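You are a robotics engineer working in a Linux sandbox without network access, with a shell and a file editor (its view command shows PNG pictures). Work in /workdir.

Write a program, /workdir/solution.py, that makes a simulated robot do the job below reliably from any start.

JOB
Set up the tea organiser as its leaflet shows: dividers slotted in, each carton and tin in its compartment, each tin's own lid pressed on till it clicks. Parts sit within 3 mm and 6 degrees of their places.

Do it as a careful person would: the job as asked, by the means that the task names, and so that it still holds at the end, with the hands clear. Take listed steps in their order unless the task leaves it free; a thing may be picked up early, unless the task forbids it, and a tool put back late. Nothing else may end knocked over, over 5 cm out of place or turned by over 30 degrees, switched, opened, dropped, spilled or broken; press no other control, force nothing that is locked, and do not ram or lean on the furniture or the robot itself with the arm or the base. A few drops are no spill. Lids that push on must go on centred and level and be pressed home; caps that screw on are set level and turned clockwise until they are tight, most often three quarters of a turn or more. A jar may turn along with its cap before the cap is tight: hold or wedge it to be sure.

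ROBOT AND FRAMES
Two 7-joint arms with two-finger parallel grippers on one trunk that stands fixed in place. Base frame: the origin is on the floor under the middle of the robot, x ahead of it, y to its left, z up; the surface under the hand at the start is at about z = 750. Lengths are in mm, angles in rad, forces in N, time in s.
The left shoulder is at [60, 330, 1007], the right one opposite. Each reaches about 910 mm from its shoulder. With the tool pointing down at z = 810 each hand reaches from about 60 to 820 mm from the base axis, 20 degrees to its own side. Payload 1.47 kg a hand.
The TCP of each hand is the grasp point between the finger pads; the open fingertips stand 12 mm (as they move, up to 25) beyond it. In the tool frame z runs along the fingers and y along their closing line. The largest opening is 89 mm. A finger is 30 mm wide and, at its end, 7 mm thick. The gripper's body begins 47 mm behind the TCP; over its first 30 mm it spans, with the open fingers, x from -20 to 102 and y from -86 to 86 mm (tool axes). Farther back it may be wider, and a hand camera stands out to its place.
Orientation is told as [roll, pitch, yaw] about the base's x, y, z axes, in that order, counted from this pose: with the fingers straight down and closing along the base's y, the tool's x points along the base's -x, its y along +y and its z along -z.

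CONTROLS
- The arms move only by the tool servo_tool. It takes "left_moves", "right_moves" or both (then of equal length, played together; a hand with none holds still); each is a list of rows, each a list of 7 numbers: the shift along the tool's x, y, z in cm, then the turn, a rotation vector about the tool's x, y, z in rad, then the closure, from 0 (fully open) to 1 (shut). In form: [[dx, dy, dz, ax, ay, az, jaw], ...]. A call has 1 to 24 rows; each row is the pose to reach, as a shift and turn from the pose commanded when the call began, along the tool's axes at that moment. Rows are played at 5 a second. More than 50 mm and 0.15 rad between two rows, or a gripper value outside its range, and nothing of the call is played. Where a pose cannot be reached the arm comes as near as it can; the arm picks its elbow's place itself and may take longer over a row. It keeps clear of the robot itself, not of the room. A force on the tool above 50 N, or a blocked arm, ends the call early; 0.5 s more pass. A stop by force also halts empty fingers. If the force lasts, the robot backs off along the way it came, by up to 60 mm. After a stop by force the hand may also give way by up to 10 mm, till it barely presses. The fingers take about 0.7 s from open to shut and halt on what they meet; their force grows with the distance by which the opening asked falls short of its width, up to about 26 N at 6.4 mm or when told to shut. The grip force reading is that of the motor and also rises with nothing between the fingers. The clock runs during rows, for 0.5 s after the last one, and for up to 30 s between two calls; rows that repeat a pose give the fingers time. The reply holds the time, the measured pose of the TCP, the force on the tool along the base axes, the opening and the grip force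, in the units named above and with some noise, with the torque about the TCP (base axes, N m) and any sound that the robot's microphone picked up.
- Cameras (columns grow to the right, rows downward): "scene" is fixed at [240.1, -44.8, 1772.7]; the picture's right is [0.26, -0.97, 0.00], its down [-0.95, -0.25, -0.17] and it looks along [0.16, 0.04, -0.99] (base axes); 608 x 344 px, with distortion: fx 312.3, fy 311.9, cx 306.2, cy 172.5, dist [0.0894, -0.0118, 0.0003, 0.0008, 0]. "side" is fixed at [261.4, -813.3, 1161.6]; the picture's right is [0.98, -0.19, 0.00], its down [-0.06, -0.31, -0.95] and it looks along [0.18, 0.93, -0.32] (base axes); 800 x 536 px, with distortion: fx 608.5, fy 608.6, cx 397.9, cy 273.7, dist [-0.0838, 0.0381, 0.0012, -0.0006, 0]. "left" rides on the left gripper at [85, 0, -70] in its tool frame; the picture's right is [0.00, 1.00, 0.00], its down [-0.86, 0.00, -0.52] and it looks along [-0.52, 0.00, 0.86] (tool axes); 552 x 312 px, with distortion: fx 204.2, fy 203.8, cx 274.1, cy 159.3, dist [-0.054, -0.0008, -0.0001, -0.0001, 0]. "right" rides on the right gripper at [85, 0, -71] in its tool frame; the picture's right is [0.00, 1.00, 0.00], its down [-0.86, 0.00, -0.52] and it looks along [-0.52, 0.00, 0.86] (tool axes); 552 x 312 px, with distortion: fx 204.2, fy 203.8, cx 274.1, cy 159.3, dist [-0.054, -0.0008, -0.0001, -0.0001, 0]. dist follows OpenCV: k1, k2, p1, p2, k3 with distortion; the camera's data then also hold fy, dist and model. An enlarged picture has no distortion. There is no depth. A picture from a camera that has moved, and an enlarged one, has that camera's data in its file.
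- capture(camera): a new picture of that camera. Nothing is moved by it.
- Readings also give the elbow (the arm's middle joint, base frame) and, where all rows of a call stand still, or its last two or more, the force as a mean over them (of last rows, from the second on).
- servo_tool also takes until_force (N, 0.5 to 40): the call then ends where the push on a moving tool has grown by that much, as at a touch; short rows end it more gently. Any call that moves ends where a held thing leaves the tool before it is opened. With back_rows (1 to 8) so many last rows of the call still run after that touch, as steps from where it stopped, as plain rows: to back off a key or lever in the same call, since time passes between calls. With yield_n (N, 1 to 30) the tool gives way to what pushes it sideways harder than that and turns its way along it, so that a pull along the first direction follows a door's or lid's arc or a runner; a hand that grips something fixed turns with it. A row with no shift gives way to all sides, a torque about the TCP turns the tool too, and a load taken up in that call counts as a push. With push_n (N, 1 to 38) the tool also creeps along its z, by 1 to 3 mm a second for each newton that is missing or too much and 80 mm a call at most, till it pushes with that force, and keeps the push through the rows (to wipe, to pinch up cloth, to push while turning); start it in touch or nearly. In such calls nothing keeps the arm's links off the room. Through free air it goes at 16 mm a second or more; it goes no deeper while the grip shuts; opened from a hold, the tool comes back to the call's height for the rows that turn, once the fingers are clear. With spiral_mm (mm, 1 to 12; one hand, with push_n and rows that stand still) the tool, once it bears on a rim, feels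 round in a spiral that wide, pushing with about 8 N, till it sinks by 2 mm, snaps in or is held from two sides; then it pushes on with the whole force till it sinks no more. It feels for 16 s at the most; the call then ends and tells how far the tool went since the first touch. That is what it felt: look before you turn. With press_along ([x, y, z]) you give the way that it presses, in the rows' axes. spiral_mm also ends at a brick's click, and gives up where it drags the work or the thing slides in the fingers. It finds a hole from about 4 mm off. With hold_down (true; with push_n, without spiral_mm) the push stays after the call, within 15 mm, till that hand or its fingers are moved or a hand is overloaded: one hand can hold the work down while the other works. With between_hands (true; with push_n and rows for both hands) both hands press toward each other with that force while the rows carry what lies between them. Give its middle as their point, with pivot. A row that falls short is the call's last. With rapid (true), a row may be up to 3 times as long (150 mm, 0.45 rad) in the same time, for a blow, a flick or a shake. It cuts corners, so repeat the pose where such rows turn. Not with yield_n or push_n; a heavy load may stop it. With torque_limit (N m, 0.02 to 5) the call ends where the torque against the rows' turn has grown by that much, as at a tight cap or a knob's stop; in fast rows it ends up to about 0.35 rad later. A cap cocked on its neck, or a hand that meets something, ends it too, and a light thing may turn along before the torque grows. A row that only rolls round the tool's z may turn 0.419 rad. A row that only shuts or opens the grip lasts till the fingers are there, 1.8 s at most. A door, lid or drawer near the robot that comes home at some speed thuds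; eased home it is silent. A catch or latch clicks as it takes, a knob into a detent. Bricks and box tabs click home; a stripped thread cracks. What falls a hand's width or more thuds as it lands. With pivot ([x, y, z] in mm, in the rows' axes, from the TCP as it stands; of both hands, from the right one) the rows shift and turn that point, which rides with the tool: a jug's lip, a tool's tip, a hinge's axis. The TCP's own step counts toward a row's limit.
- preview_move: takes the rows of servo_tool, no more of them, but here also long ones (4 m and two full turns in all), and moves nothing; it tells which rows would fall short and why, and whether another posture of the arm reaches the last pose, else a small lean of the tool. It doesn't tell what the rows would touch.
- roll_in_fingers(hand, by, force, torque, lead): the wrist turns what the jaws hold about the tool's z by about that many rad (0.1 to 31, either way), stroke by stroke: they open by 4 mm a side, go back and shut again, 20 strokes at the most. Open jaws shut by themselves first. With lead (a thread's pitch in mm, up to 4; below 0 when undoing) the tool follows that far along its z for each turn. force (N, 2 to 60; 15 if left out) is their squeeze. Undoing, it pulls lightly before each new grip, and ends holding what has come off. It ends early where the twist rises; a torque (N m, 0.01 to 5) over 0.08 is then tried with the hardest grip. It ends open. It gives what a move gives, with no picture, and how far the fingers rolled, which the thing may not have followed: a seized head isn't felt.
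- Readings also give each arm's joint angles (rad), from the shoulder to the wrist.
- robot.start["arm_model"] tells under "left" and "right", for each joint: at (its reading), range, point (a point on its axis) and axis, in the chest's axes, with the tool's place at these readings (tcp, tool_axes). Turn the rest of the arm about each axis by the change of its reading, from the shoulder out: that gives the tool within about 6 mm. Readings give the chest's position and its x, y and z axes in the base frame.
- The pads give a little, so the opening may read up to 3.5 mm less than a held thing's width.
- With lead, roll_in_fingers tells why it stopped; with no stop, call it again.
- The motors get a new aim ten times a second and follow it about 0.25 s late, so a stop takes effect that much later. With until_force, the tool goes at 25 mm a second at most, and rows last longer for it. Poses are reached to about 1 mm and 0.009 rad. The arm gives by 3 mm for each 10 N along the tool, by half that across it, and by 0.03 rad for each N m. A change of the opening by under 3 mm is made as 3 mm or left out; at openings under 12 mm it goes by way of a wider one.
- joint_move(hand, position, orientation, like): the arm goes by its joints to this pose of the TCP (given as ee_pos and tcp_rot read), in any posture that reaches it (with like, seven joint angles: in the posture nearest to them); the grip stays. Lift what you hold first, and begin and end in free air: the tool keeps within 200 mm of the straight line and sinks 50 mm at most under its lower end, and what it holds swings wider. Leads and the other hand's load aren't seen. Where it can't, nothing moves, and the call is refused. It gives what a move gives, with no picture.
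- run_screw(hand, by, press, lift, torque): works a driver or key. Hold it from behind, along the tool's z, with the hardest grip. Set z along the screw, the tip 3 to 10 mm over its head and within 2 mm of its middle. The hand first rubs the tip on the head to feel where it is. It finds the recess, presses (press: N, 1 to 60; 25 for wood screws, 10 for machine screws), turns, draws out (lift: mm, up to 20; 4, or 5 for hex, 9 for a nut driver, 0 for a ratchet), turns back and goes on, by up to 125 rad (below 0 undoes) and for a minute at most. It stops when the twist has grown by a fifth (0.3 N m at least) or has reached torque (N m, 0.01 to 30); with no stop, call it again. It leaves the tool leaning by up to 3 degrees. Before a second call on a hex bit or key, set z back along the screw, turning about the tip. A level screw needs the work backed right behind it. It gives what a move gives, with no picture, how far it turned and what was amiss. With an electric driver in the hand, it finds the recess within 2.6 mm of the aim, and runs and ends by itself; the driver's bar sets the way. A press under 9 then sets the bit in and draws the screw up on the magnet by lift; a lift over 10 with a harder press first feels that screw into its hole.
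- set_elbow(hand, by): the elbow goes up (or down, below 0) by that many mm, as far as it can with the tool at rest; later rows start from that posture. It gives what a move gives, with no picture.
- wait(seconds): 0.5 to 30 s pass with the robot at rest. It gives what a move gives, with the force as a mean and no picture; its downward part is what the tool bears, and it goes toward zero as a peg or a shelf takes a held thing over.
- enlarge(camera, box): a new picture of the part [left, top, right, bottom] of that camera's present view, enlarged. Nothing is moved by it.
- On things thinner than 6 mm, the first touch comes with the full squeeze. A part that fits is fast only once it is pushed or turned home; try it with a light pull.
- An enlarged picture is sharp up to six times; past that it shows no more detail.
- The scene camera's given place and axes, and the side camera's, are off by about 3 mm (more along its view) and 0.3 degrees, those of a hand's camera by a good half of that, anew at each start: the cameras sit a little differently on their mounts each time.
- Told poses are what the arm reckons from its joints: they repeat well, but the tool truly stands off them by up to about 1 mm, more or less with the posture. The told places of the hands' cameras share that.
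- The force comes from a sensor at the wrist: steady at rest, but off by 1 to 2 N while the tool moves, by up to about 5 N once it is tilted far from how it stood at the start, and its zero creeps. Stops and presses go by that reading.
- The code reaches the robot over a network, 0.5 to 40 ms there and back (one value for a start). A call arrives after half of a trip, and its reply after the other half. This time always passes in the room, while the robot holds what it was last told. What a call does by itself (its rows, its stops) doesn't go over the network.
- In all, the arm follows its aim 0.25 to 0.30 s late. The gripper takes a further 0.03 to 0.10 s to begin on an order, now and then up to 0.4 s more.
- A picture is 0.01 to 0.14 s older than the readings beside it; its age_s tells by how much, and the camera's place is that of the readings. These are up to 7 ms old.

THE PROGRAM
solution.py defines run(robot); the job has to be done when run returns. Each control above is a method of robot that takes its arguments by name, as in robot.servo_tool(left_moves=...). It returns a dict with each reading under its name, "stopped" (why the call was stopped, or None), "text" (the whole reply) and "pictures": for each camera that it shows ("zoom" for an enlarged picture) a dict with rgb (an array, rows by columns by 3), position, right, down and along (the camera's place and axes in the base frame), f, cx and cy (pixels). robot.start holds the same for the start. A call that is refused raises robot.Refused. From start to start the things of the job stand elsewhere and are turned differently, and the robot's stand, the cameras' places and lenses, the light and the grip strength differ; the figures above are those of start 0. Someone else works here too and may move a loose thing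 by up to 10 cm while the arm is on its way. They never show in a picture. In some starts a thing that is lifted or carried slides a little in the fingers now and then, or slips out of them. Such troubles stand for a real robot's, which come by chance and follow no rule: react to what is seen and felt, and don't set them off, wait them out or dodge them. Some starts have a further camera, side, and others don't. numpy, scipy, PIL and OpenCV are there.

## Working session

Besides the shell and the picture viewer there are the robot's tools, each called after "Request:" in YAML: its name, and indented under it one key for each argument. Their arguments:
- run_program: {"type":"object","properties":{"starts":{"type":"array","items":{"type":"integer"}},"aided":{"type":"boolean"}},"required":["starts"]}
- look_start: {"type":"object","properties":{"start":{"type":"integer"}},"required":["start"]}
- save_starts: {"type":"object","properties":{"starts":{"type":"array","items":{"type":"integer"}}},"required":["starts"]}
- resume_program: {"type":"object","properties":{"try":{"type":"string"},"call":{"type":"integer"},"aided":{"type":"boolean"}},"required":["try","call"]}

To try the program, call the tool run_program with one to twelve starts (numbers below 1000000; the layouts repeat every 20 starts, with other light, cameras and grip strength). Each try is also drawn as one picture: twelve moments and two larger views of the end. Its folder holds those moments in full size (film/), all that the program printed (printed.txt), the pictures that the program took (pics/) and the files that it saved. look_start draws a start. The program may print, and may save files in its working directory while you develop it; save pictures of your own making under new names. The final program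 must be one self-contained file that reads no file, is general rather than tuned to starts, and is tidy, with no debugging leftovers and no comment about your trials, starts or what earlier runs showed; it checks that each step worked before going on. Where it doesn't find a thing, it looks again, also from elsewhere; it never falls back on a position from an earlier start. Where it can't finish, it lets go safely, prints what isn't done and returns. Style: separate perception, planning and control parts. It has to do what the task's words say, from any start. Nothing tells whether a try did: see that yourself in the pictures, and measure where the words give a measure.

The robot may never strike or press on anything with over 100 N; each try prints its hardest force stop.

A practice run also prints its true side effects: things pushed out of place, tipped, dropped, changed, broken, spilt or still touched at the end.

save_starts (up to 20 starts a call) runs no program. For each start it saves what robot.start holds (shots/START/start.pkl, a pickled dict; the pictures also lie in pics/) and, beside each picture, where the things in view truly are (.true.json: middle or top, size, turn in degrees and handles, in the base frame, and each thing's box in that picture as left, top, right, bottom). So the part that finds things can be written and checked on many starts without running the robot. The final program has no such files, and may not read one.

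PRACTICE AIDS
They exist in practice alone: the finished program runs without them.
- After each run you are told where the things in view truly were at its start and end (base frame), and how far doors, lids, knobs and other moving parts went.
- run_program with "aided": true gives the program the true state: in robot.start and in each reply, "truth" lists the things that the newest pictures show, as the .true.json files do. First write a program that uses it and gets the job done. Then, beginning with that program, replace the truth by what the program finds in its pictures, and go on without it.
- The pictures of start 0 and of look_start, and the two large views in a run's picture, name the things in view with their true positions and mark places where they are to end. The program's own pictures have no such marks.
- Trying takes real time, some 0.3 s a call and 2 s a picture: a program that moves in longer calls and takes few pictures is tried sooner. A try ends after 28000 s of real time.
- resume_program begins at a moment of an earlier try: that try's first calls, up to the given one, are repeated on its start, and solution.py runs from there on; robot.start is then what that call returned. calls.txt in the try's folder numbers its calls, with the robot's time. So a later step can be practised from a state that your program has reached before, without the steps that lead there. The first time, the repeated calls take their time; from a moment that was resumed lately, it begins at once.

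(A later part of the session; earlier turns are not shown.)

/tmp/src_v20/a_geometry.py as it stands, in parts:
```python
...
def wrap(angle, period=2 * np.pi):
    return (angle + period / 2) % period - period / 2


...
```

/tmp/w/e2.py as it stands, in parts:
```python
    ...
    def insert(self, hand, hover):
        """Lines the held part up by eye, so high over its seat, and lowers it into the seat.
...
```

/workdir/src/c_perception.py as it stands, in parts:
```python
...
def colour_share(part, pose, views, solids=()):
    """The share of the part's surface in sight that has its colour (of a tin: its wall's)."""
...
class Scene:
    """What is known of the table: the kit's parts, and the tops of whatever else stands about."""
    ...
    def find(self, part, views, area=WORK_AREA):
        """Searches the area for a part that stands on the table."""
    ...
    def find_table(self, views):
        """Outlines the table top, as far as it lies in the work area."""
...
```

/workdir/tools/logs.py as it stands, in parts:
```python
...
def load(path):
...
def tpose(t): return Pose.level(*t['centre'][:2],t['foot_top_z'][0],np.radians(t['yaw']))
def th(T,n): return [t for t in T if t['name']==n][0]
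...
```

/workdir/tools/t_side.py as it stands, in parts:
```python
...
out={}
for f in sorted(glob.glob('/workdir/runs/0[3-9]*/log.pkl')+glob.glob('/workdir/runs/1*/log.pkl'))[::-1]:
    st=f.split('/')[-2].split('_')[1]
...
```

```bash
cd /workdir && cat tools/logs.py | head -60 && sed -n 1,40p tools/t_survey.py && cat src/c_perception.py
```

```text
import sys,pickle,numpy as np,cv2
sys.path.insert(0,'/workdir/src')
from c_perception import *
np.set_printoptions(precision=3,suppress=True,linewidth=200)
def load(path):
    L,T=pickle.load(open(path,'rb'));V=[]
    for d in L:
        v=View.__new__(View);v.__dict__.update(d);v._cache={}
        v.told=Pose(*d['told']);v.camera=Pose(*d['camera']) if 'camera' in d else v.told;v.rgb=d['rgb'].astype(np.float32)
        v.blockers=[Solid(*b) for b in d['blockers']]
        if 'tool' in d:v.tool=Pose(*d['tool'])
        V.append(v)
    return V,T
def tpose(t): return Pose.level(*t['centre'][:2],t['foot_top_z'][0],np.radians(t['yaw']))
def th(T,n): return [t for t in T if t['name']==n][0]
def img(v,sc=1):
    im=np.ascontiguousarray(v.rgb.astype(np.uint8)[...,::-1])
    return cv2.resize(im,None,fx=sc,fy=sc,interpolation=cv2.INTER_CUBIC) if sc!=1 else im
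def dots(im,px,sc=1,col=(0,255,255),r=1):
    for p in px.reshape(-1,2):
        if np.all(np.abs(p)<1e4): cv2.circle(im,tuple(np.round(((p+0.5)*sc-0.5)*16).astype(int)),int(r*16),col,-1,cv2.LINE_AA,4)
def mont(ims,cols,out='/tmp/v/m.png'):
    H=max(i.shape[0] for i in ims);W=max(i.shape[1] for i in ims);rows=(len(ims)+cols-1)//cols
    M=np.zeros((rows*H,cols*W,3),np.uint8)
    for k,i in enumerate(ims):
        r,c=divmod(k,cols);M[r*H:r*H+i.shape[0],c*W:c*W+i.shape[1]]=i
    cv2.imwrite(out,M)
import sys,time;sys.path.insert(0,'/workdir/tools')
from logs import *
def tname(p): return {'organiser':'tea organiser','carton':p.name,'tin':p.colour+' tea tin','lid':p.colour+' tin lid','divider':'long divider' if 'long' in p.name else 'short divider'}.get(p.kind)
def err(p,T):
    ts=[tpose(t) for t in T if t['name']==tname(p)]
    if not ts or not p.pose: return None
    t=min(ts,key=lambda t:np.linalg.norm(t.p-p.pose.p))
    return np.r_[(p.pose.p-t.p)[:2],np.degrees(wrap(p.pose.yaw-t.yaw,(2*np.pi if p.kind=='organiser' else p.shape.symmetry) or 1e-9))].round(1)
def draw(S,T):
    im=np.full((700,880,3),255,np.uint8)
    px=lambda P:np.c_[440-P[:,1],860-P[:,0]].astype(int)
    for q,z in zip(px(S.clutter),S.clutter[:,2]): cv2.rectangle(im,tuple(q-2),tuple(q+2),tuple(int(c) for c in cv2.applyColorMap(np.uint8([[min(255,(z-750)*1.3)]]),cv2.COLORMAP_JET)[0,0]),-1)
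    for p in S.known():
        for q in px(p.pose@p.shape.edges[:,:3]): cv2.circle(im,tuple(q),1,(0,0,0),-1)
    for t in T:
        if 'cup' in t['name']: cv2.circle(im,tuple(px(np.array([t['centre']]))[0]),int(t['size'][0]/2),(255,0,255),2)
    return im
if __name__=='__main__':
  ims=[]
  for f in sys.argv[1:]:
    V,T=load(f);S=Scene();t0=time.time()
    sv=[v for v in V if v.tag in('scene','near','side')]
    for v in sv: v.table_tone=v.measure_table_tone()
    S.find(S.organiser,sv);t1=time.time()
    for h in ('left','right'):
        c,ft=calibrate(S.organiser.shape,S.organiser.pose,[v for v in V if v.tag=='cal' and v.hand==h],[]);S.organiser.pose=ft.pose.levelled(750)
        for v in V:
            if v.hand==h:v.camera=v.told.nudged(c)
    v=sv[0];v.camera=v.camera.shifted(S.organiser.pose.p-locate(S.organiser.shape,S.organiser.pose,[v],reach=12,freedom=np.array([30,30,.01,.001,.001,.5])).pose.p)
    for p in S.of_kind('stand','lid','carton','tin'): S.find(p,sv)
    S.find_dividers(sv);allv=sv+[v for v in V if v.tag=='cal']
    print([plate_contrast(S.organiser.pose@Pose.level(0,0,0,y),allv,S.solids()) for y in (0,np.pi)],S.find_front(allv));t2=time.time()
    S.map_clutter(sv);print(t1-t0,t2-t1,time.time()-t2)
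    print('worst',max(np.abs(err(p,T)).max() for p in S.parts if p.kind!='stand'))
    r=[p for p in S.parts if p.name=='red tin'][0]
    vs=[v for v in V if v.tag=='red tea tin'];S.sight(r,vs)
    print(th(T,'red tea tin')['yaw'],[(lambda y:(round(np.degrees(wrap(y[0]))),bool(y[1])))(read_label(r.pose,w,S.solids(r))) for w in [[v] for v in vs]+[vs]])
    ims.append(draw(S,T))
  mont(ims,2)
from b_models import *
# ======================================================================================
# Perception
# ======================================================================================

WORK_AREA = np.array([(170.0, -440.0), (820.0, 420.0)])
STANDING = np.array([30, 30, 1.0, 0.002, 0.002, 0.5])     # how far a fit may stray from its guess
HELD = np.array([3, 3, 3, 0.02, 0.02, 0.02])
HELD_FAST = np.array([3, 3, 1, 1e-4, 1e-4, 0.02])
HELD_EDGE_ON = np.array([3, 1, 0.01, 1e-4, 1e-4, 0.02])
ANY_WAY = np.array([8, 8, 8, 0.2, 0.2, 0.2])
FLAT = np.array([8, 8, 1, 1e-4, 1e-4, 0.2])
FAR = 2000.0
GREYS = ('white', 'black', 'metal')
TABLE_TINT = np.array([0.09, -0.26])                      # log of red/green and blue/green


def ramp(value, low, high):
    return np.clip((value - low) / (high - low), 0, 1)


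def colour_match(colour, tone):
    """From 0 to 1, how well tones (redness, blueness, lightness against the table's) fit a colour."""
    red, blue, light = np.moveaxis(tone, -1, 0)
    neutral = ramp(abs(red + 0.04), 0.13, 0.09) * ramp(abs(blue - 0.15), 0.23, 0.17)
    dark, lit = ramp(light - 2.2 * blue, -0.95, -1.15), ramp(light, -0.9, -0.7)
    warmth = red + 0.5 * blue                              # the same for a wood in light and in shade
    glow = 0.04 * ramp(blue, -0.1, -0.25)                  # what pine gains in the shade of walnut walls
    ruddy = ramp(warmth - glow, 0.097, 0.123)
    rules = {
        'red': lambda: ramp(red, 0.3, 0.42) * ramp(blue, -0.3, -0.2),
        'green': lambda: ramp(red, -0.15, -0.25) * ramp(blue, -0.02, -0.12),
        'blue': lambda: ramp(blue, 0.34, 0.42) * ramp(red, -0.1, -0.17),
        'yellow': lambda: ramp(blue, -0.35, -0.5) * ramp(abs(red - 0.12), 0.22, 0.14),
        'white': lambda: neutral * (1 - dark) * ramp(blue, 0.06, 0.11),
        'black': lambda: neutral * dark,
        'metal': lambda: neutral * ramp(blue, 0.06, 0.11),
        'walnut': lambda: ruddy * ramp(warmth, 0.315, 0.285) * ramp(abs(blue + 0.12), 0.38, 0.3),
        'pine': lambda: (1 - ruddy) * ramp(warmth, 0.017, 0.04) * ramp(abs(blue + 0.28), 0.42, 0.34),
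        'table': lambda: ramp(np.hypot(red, blue * 0.7), 0.11, 0.07) * ramp(blue, 0.095, 0.06) * lit,
        'mat': lambda: ramp(np.hypot(red + 0.3, blue - 0.1), 0.14, 0.09) * lit,
    }
    return rules[colour]()


class View:
    """One picture with its camera.  Blockers are bodies in front of the scene, such as the hand."""

    def __init__(self, picture, told=None, correction=np.zeros(6), blockers=(), table_tone=None):
        axes = np.column_stack([picture['right'], picture['down'], picture['along']])
        self.told = told or Pose(picture['position'], Rotation.from_matrix(axes).as_matrix())
        self.camera = self.told.nudged(correction)
        self.focal = np.array([picture['f'], picture.get('fy', picture['f'])])
        self.centre = np.array([picture['cx'], picture['cy']])
        self.radial = np.asarray(picture.get('dist', (0.0, 0.0)))[:2]
        self.rgb = np.asarray(picture['rgb'], np.float32)
        self.size = np.array(self.rgb.shape[1::-1])
        self.blockers = list(blockers)
        self.table_tone = table_tone
        self._cache = {}

    def project(self, points, camera=None):
        camera = camera or self.camera
        local = (points - camera.p) @ camera.R
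        flat = local[..., :2] / np.maximum(local[..., 2:], 1e-3)
        r2 = np.minimum((flat ** 2).sum(axis=-1, keepdims=True), 4.0)
        return self.centre + self.focal * flat * (1 + self.radial[0] * r2 + self.radial[1] * r2 ** 2)

    def pixels_per_mm(self, point):
        return self.focal[0] / max(30.0, (point - self.camera.p) @ self.camera.R[:, 2])

    def contains(self, pixels, margin=2):
        return ((pixels >= margin) & (pixels <= self.size - 1 - margin)).all(axis=-1)

    def sees(self, points, solids=()):
        seen = self.contains(self.project(points), 4)
        for solid in (*self.blockers, *solids):
            seen[seen] = solid.entry(self.camera.p, points[seen]) > 1
        return seen

    @staticmethod
    def sample(image, pixels):
        table = pixels.reshape(len(pixels), -1, 2).astype(np.float32)
        values = cv2.remap(image, table, None, cv2.INTER_LINEAR, borderMode=cv2.BORDER_REPLICATE)
        return values.reshape(pixels.shape[:-1] + image.shape[2:])

    def cached(self, key, make):
        if key not in self._cache:
            self._cache[key] = make()
        return self._cache[key]

    def raw_tone(self):
        red, green, blue = np.log(cv2.GaussianBlur(self.rgb, (0, 0), 0.8) + 2).transpose(2, 0, 1)
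        return np.dstack([red - green, blue - green, np.maximum(np.maximum(red, blue), green)])

    def measure_table_tone(self):
        """The commonest table-like tone of the work area, which takes out the camera's cast."""
        spots = grid(np.arange(280, 680, 6.0), np.arange(-230, 280, 6.0), [TABLE]).reshape(-1, 3)
        tones = self.sample(self.raw_tone(), self.project(spots[self.sees(spots)]))
        tones = tones[tones[:, 2] > np.percentile(tones[:, 2], 45)]
        tint = TABLE_TINT
        for radius in (0.16, 0.1, 0.06, 0.05):
            gaps = np.linalg.norm(tones[:, :2] - tint, axis=1)
            near = tones[gaps <= max(radius, gaps.min())]
            tint = np.median(near[:, :2], axis=0)
        return np.array([*tint, np.median(near[:, 2]) - max(tint[0], 0)], np.float32)

    def mask(self, colour):
        tone = self.cached('tone', lambda: self.cached('raw', self.raw_tone) - self.table_tone)
        return self.cached(colour, lambda: colour_match(colour, tone).astype(np.float32))

    def surface(self, part):
        """Which pixels look like the part."""
        mask = self.mask(part.colour)
        return np.maximum(mask, self.mask('metal')) if part.kind == 'tin' else mask

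    def depth(self, solids):
        """For each pixel, the depth of the nearest of the solids, or FAR."""
        coarse = grid(np.arange(0, self.size[1] + 3, 3.0), np.arange(0, self.size[0] + 3, 3.0))
        bent = flat = (coarse[..., ::-1] - self.centre) / self.focal
        for _ in range(5):
            r2 = (flat ** 2).sum(axis=-1, keepdims=True)
            flat = bent / (1 + self.radial[0] * r2 + self.radial[1] * r2 ** 2)
        ends = self.camera @ (FAR * np.dstack([flat, np.ones(flat.shape[:2])]))
        depth = (FAR * first_hit(solids, self.camera.p, ends)).astype(np.float32)
        return depth.repeat(3, axis=0).repeat(3, axis=1)[1:self.size[1] + 1, 1:self.size[0] + 1]

    def silhouette(self, solids):
        return (self.depth(solids) < FAR).astype(np.float32)

    def clear(self, pixels):
        """Whether the pixels show the scene, being in the picture and not behind a blocker."""
        blocked = self.cached('blocked', lambda: self.silhouette(self.blockers))
        return self.contains(pixels) & (self.sample(blocked, pixels) < 0.5)

    def edge_field(self, blur):
        """The direction of edges as a doubled angle, about equally strong for all clear edges."""
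        def make():
            smooth = np.log(cv2.GaussianBlur(self.rgb, (0, 0), max(0.7, 0.6 * blur)) + 20)
            dy, dx = np.gradient(smooth, axis=(0, 1))
            xx, yy, xy = (dx * dx).sum(axis=2), (dy * dy).sum(axis=2), (dx * dy).sum(axis=2)
            floor = (0.07 / max(1.0, 0.6 * blur)) ** 2
            return cv2.GaussianBlur(np.dstack([xx - yy, 2 * xy]) / (xx + yy + floor)[..., None],
                                    (0, 0), 0.6 * blur)
        return self.cached(('edges', blur), make)


def frame_around(view, pixels):
    """The box of the view's picture to enlarge so that it shows the pixels."""
    low, high = np.maximum(pixels.min(axis=0), 0), np.minimum(pixels.max(axis=0), view.size)
    size = view.size * np.clip(((high - low) / view.size).max(), 1 / 6, 1.0)
    corner = np.clip((low + high - size) / 2, 0, view.size - size)
    return [int(v) for v in (*corner, *(corner + size))]


# ---- Fitting a shape's edges to pictures ---------------------------------------------

@dataclass
class Fit:
    pose: Pose
    support: float            # the share of the edges in sight that the pictures bear out
    count: int                # how many edge samples were in sight


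def visible_edges(view, shape, pose, solids):
    """The shape's edge samples in sight (own frame), their pixels and their normals in the picture."""
    eye = pose.inverse() @ view.camera.p
    edges = shape.outline(eye)
    own = [solid.placed(pose, -0.25) for solid in shape.solids]
    rays = edges[:, :3] - eye
    end_on = abs((rays * edges[:, 3:]).sum(axis=1)) > 0.98 * np.linalg.norm(rays, axis=1)
    edges = edges[view.sees(pose @ edges[:, :3], [*own, *solids]) & ~end_on]
    pixels = view.project(pose @ edges[:, :3])
    run = view.project(pose @ (edges[:, :3] + 0.5 * edges[:, 3:])) - pixels
    run /= np.linalg.norm(run, axis=1, keepdims=True) + 1e-9
    return edges[:, :3], pixels, np.c_[-run[:, 1], run[:, 0]]


def nearest_edges(view, pixels, normals, reach):
    """The offset along each normal to the likeliest edge within reach, and that edge's strength."""
    steps = np.arange(-np.ceil(reach) - 2, np.ceil(reach) + 2.1, 0.5)
    runs = np.c_[normals[:, 1], -normals[:, 0]]
    taps = (pixels[:, None, None] + normals[:, None, None] * steps[:, None, None]
            + runs[:, None, None] * np.arange(-2, 2.1)[:, None])
    profile = view.sample(view.rgb, taps).mean(axis=2)
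    slope = 2 * ndimage.gaussian_filter1d(profile, 1.3, axis=1, order=1, mode='nearest')
    slope = np.linalg.norm(slope, axis=2)
    strength = slope / (profile.mean(axis=2) + 30)
    peaks = (slope == ndimage.maximum_filter1d(slope, 3, axis=1)) & (abs(steps) <= reach + 0.25)
    merit = np.sqrt(strength) * peaks * np.exp(-0.5 * (steps / reach) ** 2)
    rows, best = np.arange(len(pixels)), np.clip(merit.argmax(axis=1), 1, len(steps) - 2)
    before, at, after = (slope[rows, best + k] for k in (-1, 0, 1))
    fraction = np.clip(0.5 * (before - after) / np.minimum(before - 2 * at + after, -1e-6), -1, 1)
    return steps[best] + 0.5 * fraction, (strength * peaks)[rows, best]


def edge_equations(view, shape, pose, solids, reach_mm):
    """Weighted linear equations for twists of the part and of the camera, and which edges agree."""
    points, pixels, normals = visible_edges(view, shape, pose, solids)
    if len(points) == 0:
        return np.zeros((0, 12)), np.zeros(0), np.zeros(0, bool)
    scale = view.pixels_per_mm(pose @ shape.middle)
    reach = max(1.5, reach_mm * scale)
    offsets, strength = nearest_edges(view, pixels, normals, reach)
    columns = []
    for k, twist in enumerate(np.tile(np.diag([0.01] * 3 + [1e-4] * 3), (2, 1))):
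        moved = (view.project(pose.nudged(twist) @ points) if k < 6
                 else view.project(pose @ points, view.camera.nudged(twist)))
        columns.append(((moved - pixels) * normals).sum(axis=1) / twist.max())
    weights = np.sqrt(ramp(strength, 0.015, 0.08) / (1 + (offsets / (0.35 * reach)) ** 2))
    agreeing = (strength > 0.025) & (abs(offsets) < max(1.0, 0.5 * scale))
    return np.column_stack(columns) * weights[:, None], offsets * weights, agreeing
< truncated lines 279-668 >
...es[:, None] + moves[..., :3]).reshape(-1, 3)
            levers = np.sqrt(radius ** 2 - np.square(shape.size) / 4)
            axes = axes.repeat(16, axis=0) @ turn(moves[..., 3:].reshape(-1, 3) / levers)
            merits = evidence.merit(middles, axes)
            best = merits.reshape(-1, 16).argmax(axis=1) + 16 * rows
            middles, axes, merits = middles[best], axes[best], merits[best]
    return [Pose(middles[k] - axes[k] @ shape.middle, axes[k])
            for k in distinct(shape, middles, axes, merits, count, 4.0)]


def distinct(shape, middles, axes, merits, count, gap):
    """The indices of the best poses that differ from each other by about the gap."""
    halves = np.array(shape.size) / 2
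    spreads = (axes * halves) @ axes.transpose(0, 2, 1)
    features = np.c_[middles, spreads.reshape(-1, 9)]
    merits, kept = merits.copy(), []
    while len(kept) < count and np.isfinite(merits.max()):
        kept.append(merits.argmax())
        merits[np.linalg.norm(features - features[kept[-1]], axis=1) < gap] = -np.inf
    return kept


def mark_contrast(shape, pose, views, solids):
    """How clearly the shape's marks show where the pose puts them."""
    first, second, normals = shape.marks.transpose(1, 0, 2)
    first, second, normals = pose @ first, pose @ second, normals @ pose.R.T
    contrast, total = 0.0, 0.5
    for view in views:
        weights = np.maximum((unit(view.camera.p - first) * normals).sum(axis=1), 0) ** 4
        weights *= view.sees(first, solids) & view.sees(second, solids)
        colours = [np.log(view.sample(view.rgb, view.project(points)) + 20) for points in (first, second)]
        contrast += weights @ np.linalg.norm(colours[0] - colours[1], axis=1)
        total += weights.sum()
    return contrast / total


def right_way_up(shape, pose, evidence, solids):
    """The pose or its upside-down twin, by what shows of the part; in doubt the more upright one."""
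    def likelihood(twin):
        if shape.kind == 'tin':
            return evidence.merit_of(twin)
        if shape.kind == 'closed tin':
            return refine(shape, twin, evidence.views, solids, ANY_WAY).support + 0.03 * twin.R[2, 2]
        return mark_contrast(shape, twin, evidence.views, solids) + 0.1 * twin.R[2, 2]

    return max(pose, pose @ Pose(2 * shape.middle, np.diag([1, -1, -1])), key=likelihood)


def laid_flat(shape, pose, evidence):
    """The pose, turned the shortest way onto a face or its round wall, and set on what is just under it."""
    up = pose.R[2]
    face = max(np.eye(3) if shape.symmetry else (UP, unit(up * (1, 1, 0))), key=lambda face: abs(face @ up))
    hinge = np.cross(pose.R @ face * np.sign(face @ up), UP)
    axes = turn(unit(hinge) * np.arcsin(np.linalg.norm(hinge))) @ pose.R
    flat = Pose(pose @ shape.middle - axes @ shape.middle, axes)
    gap = evidence.gaps(flat @ shape.points).min()
    return flat.shifted(-UP * gap * (abs(gap) < 8))


def search_any_way(part, views, area, scene, guesses):
    """The best fit of a part in the area, however it lies, or None.  Lying flat is taken as likelier.
    A divider on edge shows little of its colour, so at a guess its whole outline is proof enough."""
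    shape, evidence, solids = part.shape, Evidence(part, views, area, scene), scene.solids(part)
    spans = [np.arange(-reach, reach + 1, 2.0) for reach in (22 if shape.kind == 'divider' else 6, 6, 6)]
    offsets = grid(*spans).reshape(-1, 3)
    if part.kind != 'divider' and (standing := search(part, views, area, solids, scene.table)):
        guesses = [*guesses, standing.pose]
    options = []
    for guess in [*guesses, *likely_poses(shape, evidence, 5)]:
        pose = right_way_up(shape, guess, evidence, solids)
        pose = refine(shape, pose, views, solids, ANY_WAY, (5.0, 3.5, 2.5, 2.5)).pose
        for start, freedom, odds in ((pose, ANY_WAY, 1.0), (laid_flat(shape, pose, evidence), FLAT, 1.1)):
            start = best_of(shape, [start], offsets @ start.R.T, views, solids, 2.0)
            fit = refine(shape, right_way_up(shape, start, evidence, solids), views, solids, freedom)
            outlined = part.kind == 'divider' and guess in guesses and fit.support > 0.85 and fit.count > 200
            options.append((odds * fit.support * max(evidence.merit_of(fit.pose), 0.3 * outlined), fit))
    merit, fit = max(options, key=lambda option: option[0])
    gap = (fit.pose @ shape.points)[:, 2].min() - TABLE
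    fit.pose = fit.pose.shifted(-UP * gap * (-6.0 < gap < 2.0))
    return fit if merit > 0.1 else None


# ---- Markings ----------------------------------------------------------------------------

def plate_contrast(pose, views, solids):
    """How clearly a name plate stands out in hue on the organiser's front wall; 0 if none sees that wall."""
    plate, wall = (pose @ grid(along, [-70.8], [14, 21, 28]).reshape(-1, 3)
                   for along in (np.arange(-20, 21, 4.0), [-70, -60, -50, 50, 60, 70]))
    contrasts = [0.0]
    for view in views:
        ray = view.camera.p - plate.mean(axis=0)
        if -ray @ pose.R[:, 1] > 0.15 * np.linalg.norm(ray) and view.sees(np.r_[plate, wall], solids).all():
            tones = view.cached('raw', view.raw_tone)
            on, beside = (view.sample(tones, view.project(spots)).mean(axis=0) for spots in (plate, wall))
            contrasts.append(np.linalg.norm((on - beside)[:2]))
    return max(contrasts)


def label_contrast(view, foot, solids):
    """For each degree round a tin, how much its wall at the label's height stands out from the wall below
    and above.  It is nan where something may be in the way."""
    levels = np.r_[16, 18, 20, 27:46:2, 51, 53]
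    points = foot + 26.0 * circle(1, 0, 360)[:, None] + np.outer(levels, UP)
    seen = view.sees(points.reshape(-1, 3), [solid.placed(Pose(), 1.5) for solid in solids])
    below, band, above = np.split(np.log(view.sample(view.rgb, view.project(points)) + 100), [3, -2], axis=1)
    share = ramp(levels[3:-2, None], 18, 52)
    plain = (1 - share) * below.mean(axis=1, keepdims=True) + share * above.mean(axis=1, keepdims=True)
    contrast = np.linalg.norm(band - plain, axis=2).mean(axis=1)
    return np.where(seen.reshape(360, -1).all(axis=1), contrast, np.nan)


def read_label(sightings, solids):
    """The likeliest yaw at which a tin's label is its front, and whether an end of it, seen head-on,
    settles that.  Each sighting is a view, with the place of the tin's foot as that view shows it."""
    angles = np.radians(np.arange(360))
    rays = np.array([view.camera.p - foot for view, foot in sightings])
    askew = abs(wrap(angles - np.arctan2(rays[:, 1], rays[:, 0])[:, None]))
    contrasts = np.array([label_contrast(view, foot, solids) for view, foot in sightings])
    before, after = (np.mean([np.roll(contrasts, way * k, axis=1) for k in range(1, 7)], axis=0)
                     for way in (1, -1))
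    steps = np.nan_to_num([after - 2 * before, before - 2 * after]) * (askew < 0.5)
    if steps.max() > 0.1:
        end, _, degree = np.unravel_index(steps.argmax(), steps.shape)
        return angles[degree] + (LABEL_SPAN, -LABEL_SPAN)[end] + np.pi / 2, True
    evidence = np.nansum((ramp(contrasts, 0.04, 0.09) - 0.5) * (askew < 0.77), axis=0)
    scores = (abs(wrap(angles[:, None] - angles)) < LABEL_SPAN) @ evidence
    return np.angle(np.exp(1j * angles[scores > scores.max() - 0.5]).sum()) + np.pi / 2, False


# ---- The scene ---------------------------------------------------------------------------

class Scene:
    """What is known of the table: the kit's parts, and the tops of whatever else stands about."""

    def __init__(self):
        self.organiser = Part('organiser', organiser_shape(), 'walnut')
        self.stand = Part('stand', stand_shape(), 'black')
        self.steps = leaflet_steps(self.organiser)
        self.parts = [self.organiser, self.stand, *(part for step in self.steps for part in step)]
        self.table = None         # the space over the table top, as a solid
        self.clutter = np.zeros((0, 3))

    def of_kind(self, *kinds):
        return [part for kind in kinds for part in self.parts if part.kind == kind]

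    def known(self, *without):
        return [part for part in self.parts if part.pose and part not in without]

    def riders(self, part):
        return [other for other in self.parts if other.holder is part]

    def solids(self, *without):
        return [solid for part in self.known(*without) for solid in part.solids(-0.25)]

    def obstacles(self, *without):
        return np.vstack([self.clutter, *(part.pose @ part.shape.points for part in self.known(*without))])

    def move(self, part, pose):
        """Gives the part a new pose, and so all that rests in it."""
        for rider in self.riders(part):
            self.move(rider, pose @ (part.pose.inverse() @ rider.pose))
        part.pose = pose

    @staticmethod
    def close(lid):
        """Once a lid has clicked, it is but a piece of its tin."""
        lid.home.shape = closed_tin_shape()
        lid.pose, lid.holder, lid.doubted = None, None, False

    def sight(self, part, views):
        """Looks for an upright part close to where it should be.  Returns whether it is there.
        Shade and glare may hide a colour; on the bare table a whole outline is proof enough."""
        solids = self.solids(part)
        fit = locate(part.shape, part.pose, views, solids, 8.0, 16 / part.shape.size[0])
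        coloured = part.kind not in ('lid', 'carton') or colour_share(part, fit.pose, views, solids) > 0.2
        outlined = part.holder is None and fit.support > 0.9
        if fit.support < 0.55 or fit.count < 20 or not (coloured or outlined):
            return False
        if part.kind != 'divider' or part.holder is not part.home:      # else its grooves tell its place
            self.move(part, fit.pose.levelled(part.pose.p[2]))
        return True

    def find(self, part, views, area=WORK_AREA):
        """Searches the area for a part that stands on the table."""
        fit = search(part, views, area, self.solids(part, *self.riders(part)), self.table)
        if fit is None or fit.support < 0.5:
            return False
        yaw = fit.pose.yaw
        if part.pose and part.shape.symmetry:
            yaw = part.pose.yaw + wrap(yaw - part.pose.yaw, part.shape.symmetry)
        self.move(part, Pose.level(*fit.pose.p[:2], TABLE, yaw))
        return True

    def follow(self, part, views, area):
        """Finds a part that stands on the table, at its last place or else in the area.
        The stand is always searched for, as its slots would also fit it to a place a little way off."""
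        return (part is not self.stand and self.sight(part, views)) or self.find(part, views, area)

    def refind(self, part, views, area, least_support=0.52):
        """Finds a part that may have been moved, alone or with its holder, or that may have fallen."""
        if part.home is None:
            return self.follow(part, views, area)
        base = part.holder and (part.holder.holder or part.holder)
        if base and self.refind(base, views, area) and self.sight(part, views):
            return True
        self.sight(self.organiser, views)
        seat = part.home.pose @ part.place
        fit = search_any_way(part, views, area, self, [part.pose, seat])
        if fit is None or fit.support < least_support:
            return False
        part.pose, part.holder, part.label_read = fit.pose, None, False
        if part.at_home(2.5 if part.kind in ('divider', 'lid') else 7.0, 0.2):
            part.pose = seat if part.kind == 'divider' else fit.pose.levelled(seat.p[2])
            part.holder = part.home
        return True

    def recheck(self, parts, views, area):
        """Brings up to date those of the parts that stand on the table in the area."""
        for part in parts:
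            inside = ((area[0] < part.pose.p[:2]) & (part.pose.p[:2] < area[1])).all()
            if inside and part.holder is None and part.upright:
                self.follow(part, views, area)

    def find_dividers(self, views):
        """Tells which of the stand's three slots holds the long divider."""
        long, *short = self.of_kind('divider')
        slots = [self.stand.pose @ Pose((0, k * STAND_PITCH, STAND_FLOOR)) for k in (-1, 0, 1)]
        slots.sort(key=lambda slot: np.linalg.norm(slot.p - self.organiser.pose.p))
        supports = [refine(long.shape, slot, views, self.solids(long, *short)).support for slot in slots]
        slots.insert(0, slots.pop(int(np.argmax(supports))))
        for divider, slot in zip([long, *short], slots):
            divider.pose, divider.holder = slot, self.stand

    def find_front(self, views):
        """Turns the organiser's frame so that its front is the wall with the name plate."""
        poses = [self.organiser.pose @ Pose.level(0, 0, 0, yaw) for yaw in (0, np.pi)]
        contrasts = [plate_contrast(pose, views, self.solids()) for pose in poses]
        self.organiser.pose = poses[int(np.argmax(contrasts))]
        return max(contrasts) > max(0.12, 2 * min(contrasts))

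    def find_table(self, views):
        """Outlines the table top, as far as it lies in the work area."""
        xs, ys = (np.arange(low - 60, high + 60, 5.0) for low, high in WORK_AREA.T)
        masks = [view.mask('table') for view in views]
        share = plan_view(views, masks, [0 * mask for mask in masks], xs, ys, TABLE)
        patches, _ = ndimage.label(ndimage.binary_opening(share > 0.65, iterations=2))
        sizes = np.bincount(patches.ravel())
        sides = ConvexHull(grid(xs, ys)[(patches > 0) & (sizes[patches] > 0.05 * sizes[1:].max())]).equations
        self.table = Solid(sides * (1, 1, 0), -sides[:, 2])

    def map_clutter(self, views):
        """Marks the space over the table through which hardly any view shows the table."""
        cell, layer = 5.0, 13.0
        voxels = grid(*(np.arange(low, high + 60, cell) for low, high in WORK_AREA.T),
                      TABLE + np.arange(0, 105, layer))
        bare, count = np.zeros((2, *voxels.shape[:3]))
        for view in views:
            pixels = view.project(voxels)
            known = view.silhouette([solid for part in self.known() for solid in part.solids(4.0)])
            telling = view.clear(pixels) & (view.sample(known, pixels) < 0.5)
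            bare += telling * view.sample(np.maximum(view.mask('table'), view.mask('mat')), pixels)
            count += telling
        filled = bare < 0.3 * count
        inland = self.table.distance(voxels[:, :, 0]) < -15
        feet = ndimage.binary_opening(filled[:, :, 1] & inland, iterations=2)
        filled &= ndimage.binary_dilation(feet, iterations=2)[..., None]
        filled = with_leaflet(np.maximum.accumulate(filled[..., ::-1], axis=2)[..., ::-1], voxels, feet)
        self.clutter = voxels[filled & ~ndimage.binary_erosion(filled)] + UP * layer / 2
```

```bash
cd /workdir && cat > tools/t_org.py <<'E'
import sys,glob,time;sys.path.insert(0,'/workdir/tools')
from logs import *
from t_survey import err
for d in sys.argv[1:]:
    try: V,T=load(d+'/log.pkl')
    except Exception as e: continue
    vs=[v for v in V if v.table_tone is not None and getattr(v,'call',0)<14]
    if not vs: continue
    S=Scene();S.find_table(vs);ok=S.find(S.organiser,vs)
    t=tpose(th(T,'tea organiser'))
    sh=colour_share(S.organiser,S.organiser.pose,vs,[]) if ok else None
    print(d[-12:],ok,len(vs),(S.organiser.pose.p-t.p)[:2].round(1) if ok else None, round(np.degrees(wrap(S.organiser.pose.yaw-t.yaw,np.pi)),1) if ok else None, sh,flush=True)
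E
ls -d runs/*/ | while read d; do [ -f $d/log.pkl ] && echo $d; done | wc -l
D=$(ls runs/*/log.pkl | sed 's,/log.pkl,,' | awk -F_start '!s[$2]++' | tail -44); time OMP_NUM_THREADS=1 python3 tools/t_org.py $D 2>&1 | tail -50
```

```text
134
/038_start53 True 5 [-0.2 -0.9] 0.2 0.906301596935052
/038_start54 True 5 [ 0.2 -0.3] 0.0 0.935261300593253
/038_start55 True 5 [-0.1 -0.4] 0.2 0.9215254528170355
/039_start56 True 5 [-0.6 -1.8] -0.2 0.9414220609851631
/039_start57 True 5 [ 0.2 -0.7] -0.5 0.9480314700913423
/039_start58 True 5 [-0.4 -0.9] 0.1 0.9233192071595071
/039_start59 True 5 [-1.  -0.3] 0.5 0.9571780882717119
/039_start60 True 5 [-0.1  0.5] 0.2 0.9344533282659355
/039_start61 True 5 [0.7 0.7] 0.4 0.9114978158688569
/040_start62 True 5 [0.4 0.3] -0.2 0.9245396031234704
/041_start63 True 5 [ 0.9 -0.6] 0.0 0.9105037302126842
/041_start64 True 5 [-0.7 -1.1] -0.1 0.9623276240627003
/041_start65 True 5 [ 0.2 -0.1] -0.0 0.9055798184963726
/041_start66 True 5 [-0.  -0.7] -0.2 0.9623578727899205
/041_start67 True 5 [-0.4  0.2] -0.4 0.9369912575695775
/041_start68 True 5 [-0.2 -0.8] -0.3 0.9184748526165553
/043_start70 True 5 [-0.4 -0.2] 0.2 0.9176374090243509
/045_start75 True 5 [ 0.2 -1.1] 0.2 0.9258696369393339
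/045_start76 True 5 [-0.5 -0.8] 0.1 0.930758503209121
/045_start77 True 5 [-1.  -0.1] -0.4 0.9427076393160999
/045_start78 True 5 [-0.5 -0.6] -0.1 0.9380457669877621
/045_start79 True 5 [ 0.2 -1.6] 0.4 0.9539602737275584
/045_start80 True 5 [-0.1  0. ] 0.0 0.9653293422947273
/046_start81 True 5 [0.6 0.5] 0.2 0.9138795372083176
/046_start82 True 5 [ 0.6 -0.4] -0.1 0.91062659064816
/046_start83 True 5 [-0.5 -0.6] -0.3 0.9188685357679603
/046_start84 True 5 [-0.1 -0.3] -0.1 0.9245115623952461
/046_start85 True 5 [-0.5 -0.1] -0.2 0.9059959283080524
/046_start86 True 5 [ 0.1 -0.6] -0.1 0.9341299296489053
/052_start87 True 5 [ 0.  -0.5] -0.5 0.9415903781045187
/052_start88 True 5 [ 0.3 -0.1] -0.3 0.9203633136422193
/052_start89 True 5 [-0.5 -0.7] 0.1 0.9277091736657184
/052_start90 True 5 [ 0.9 -0.8] 0.2 0.9186363620281108
/052_start91 True 5 [-0.5 -0.7] -0.2 0.9082658552828261
/052_start92 True 5 [ 0.1 -0.7] -0.1 0.9222364607330694
063_start120 True 5 [-0.2 -0.4] 0.2 0.9408145206946659
063_start121 True 5 [-0.5 -1.6] 0.2 0.9134300065820931
/063_start93 True 5 [-0.2 -0.4] 0.2 0.9074420697198613
/063_start94 True 5 [-0.1 -0.2] 0.0 0.9190577199933441
066_start131 True 5 [-0.  -1.7] 0.1 0.9081395782646562
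078_start137 True 5 [-0.2 -0.9] -0.6 0.9397336799862772
080_start100 True 5 [ 0.1 -0.8] 0.1 0.9170725432583501
080_start136 True 5 [0.6 0.5] 0.1 0.9158798067102104
102_start149 True 5 [ 0.1 -0.5] 0.1 0.9362871336931848
real	1m41.572s
user	1m35.845s
sys	0m4.575s
```

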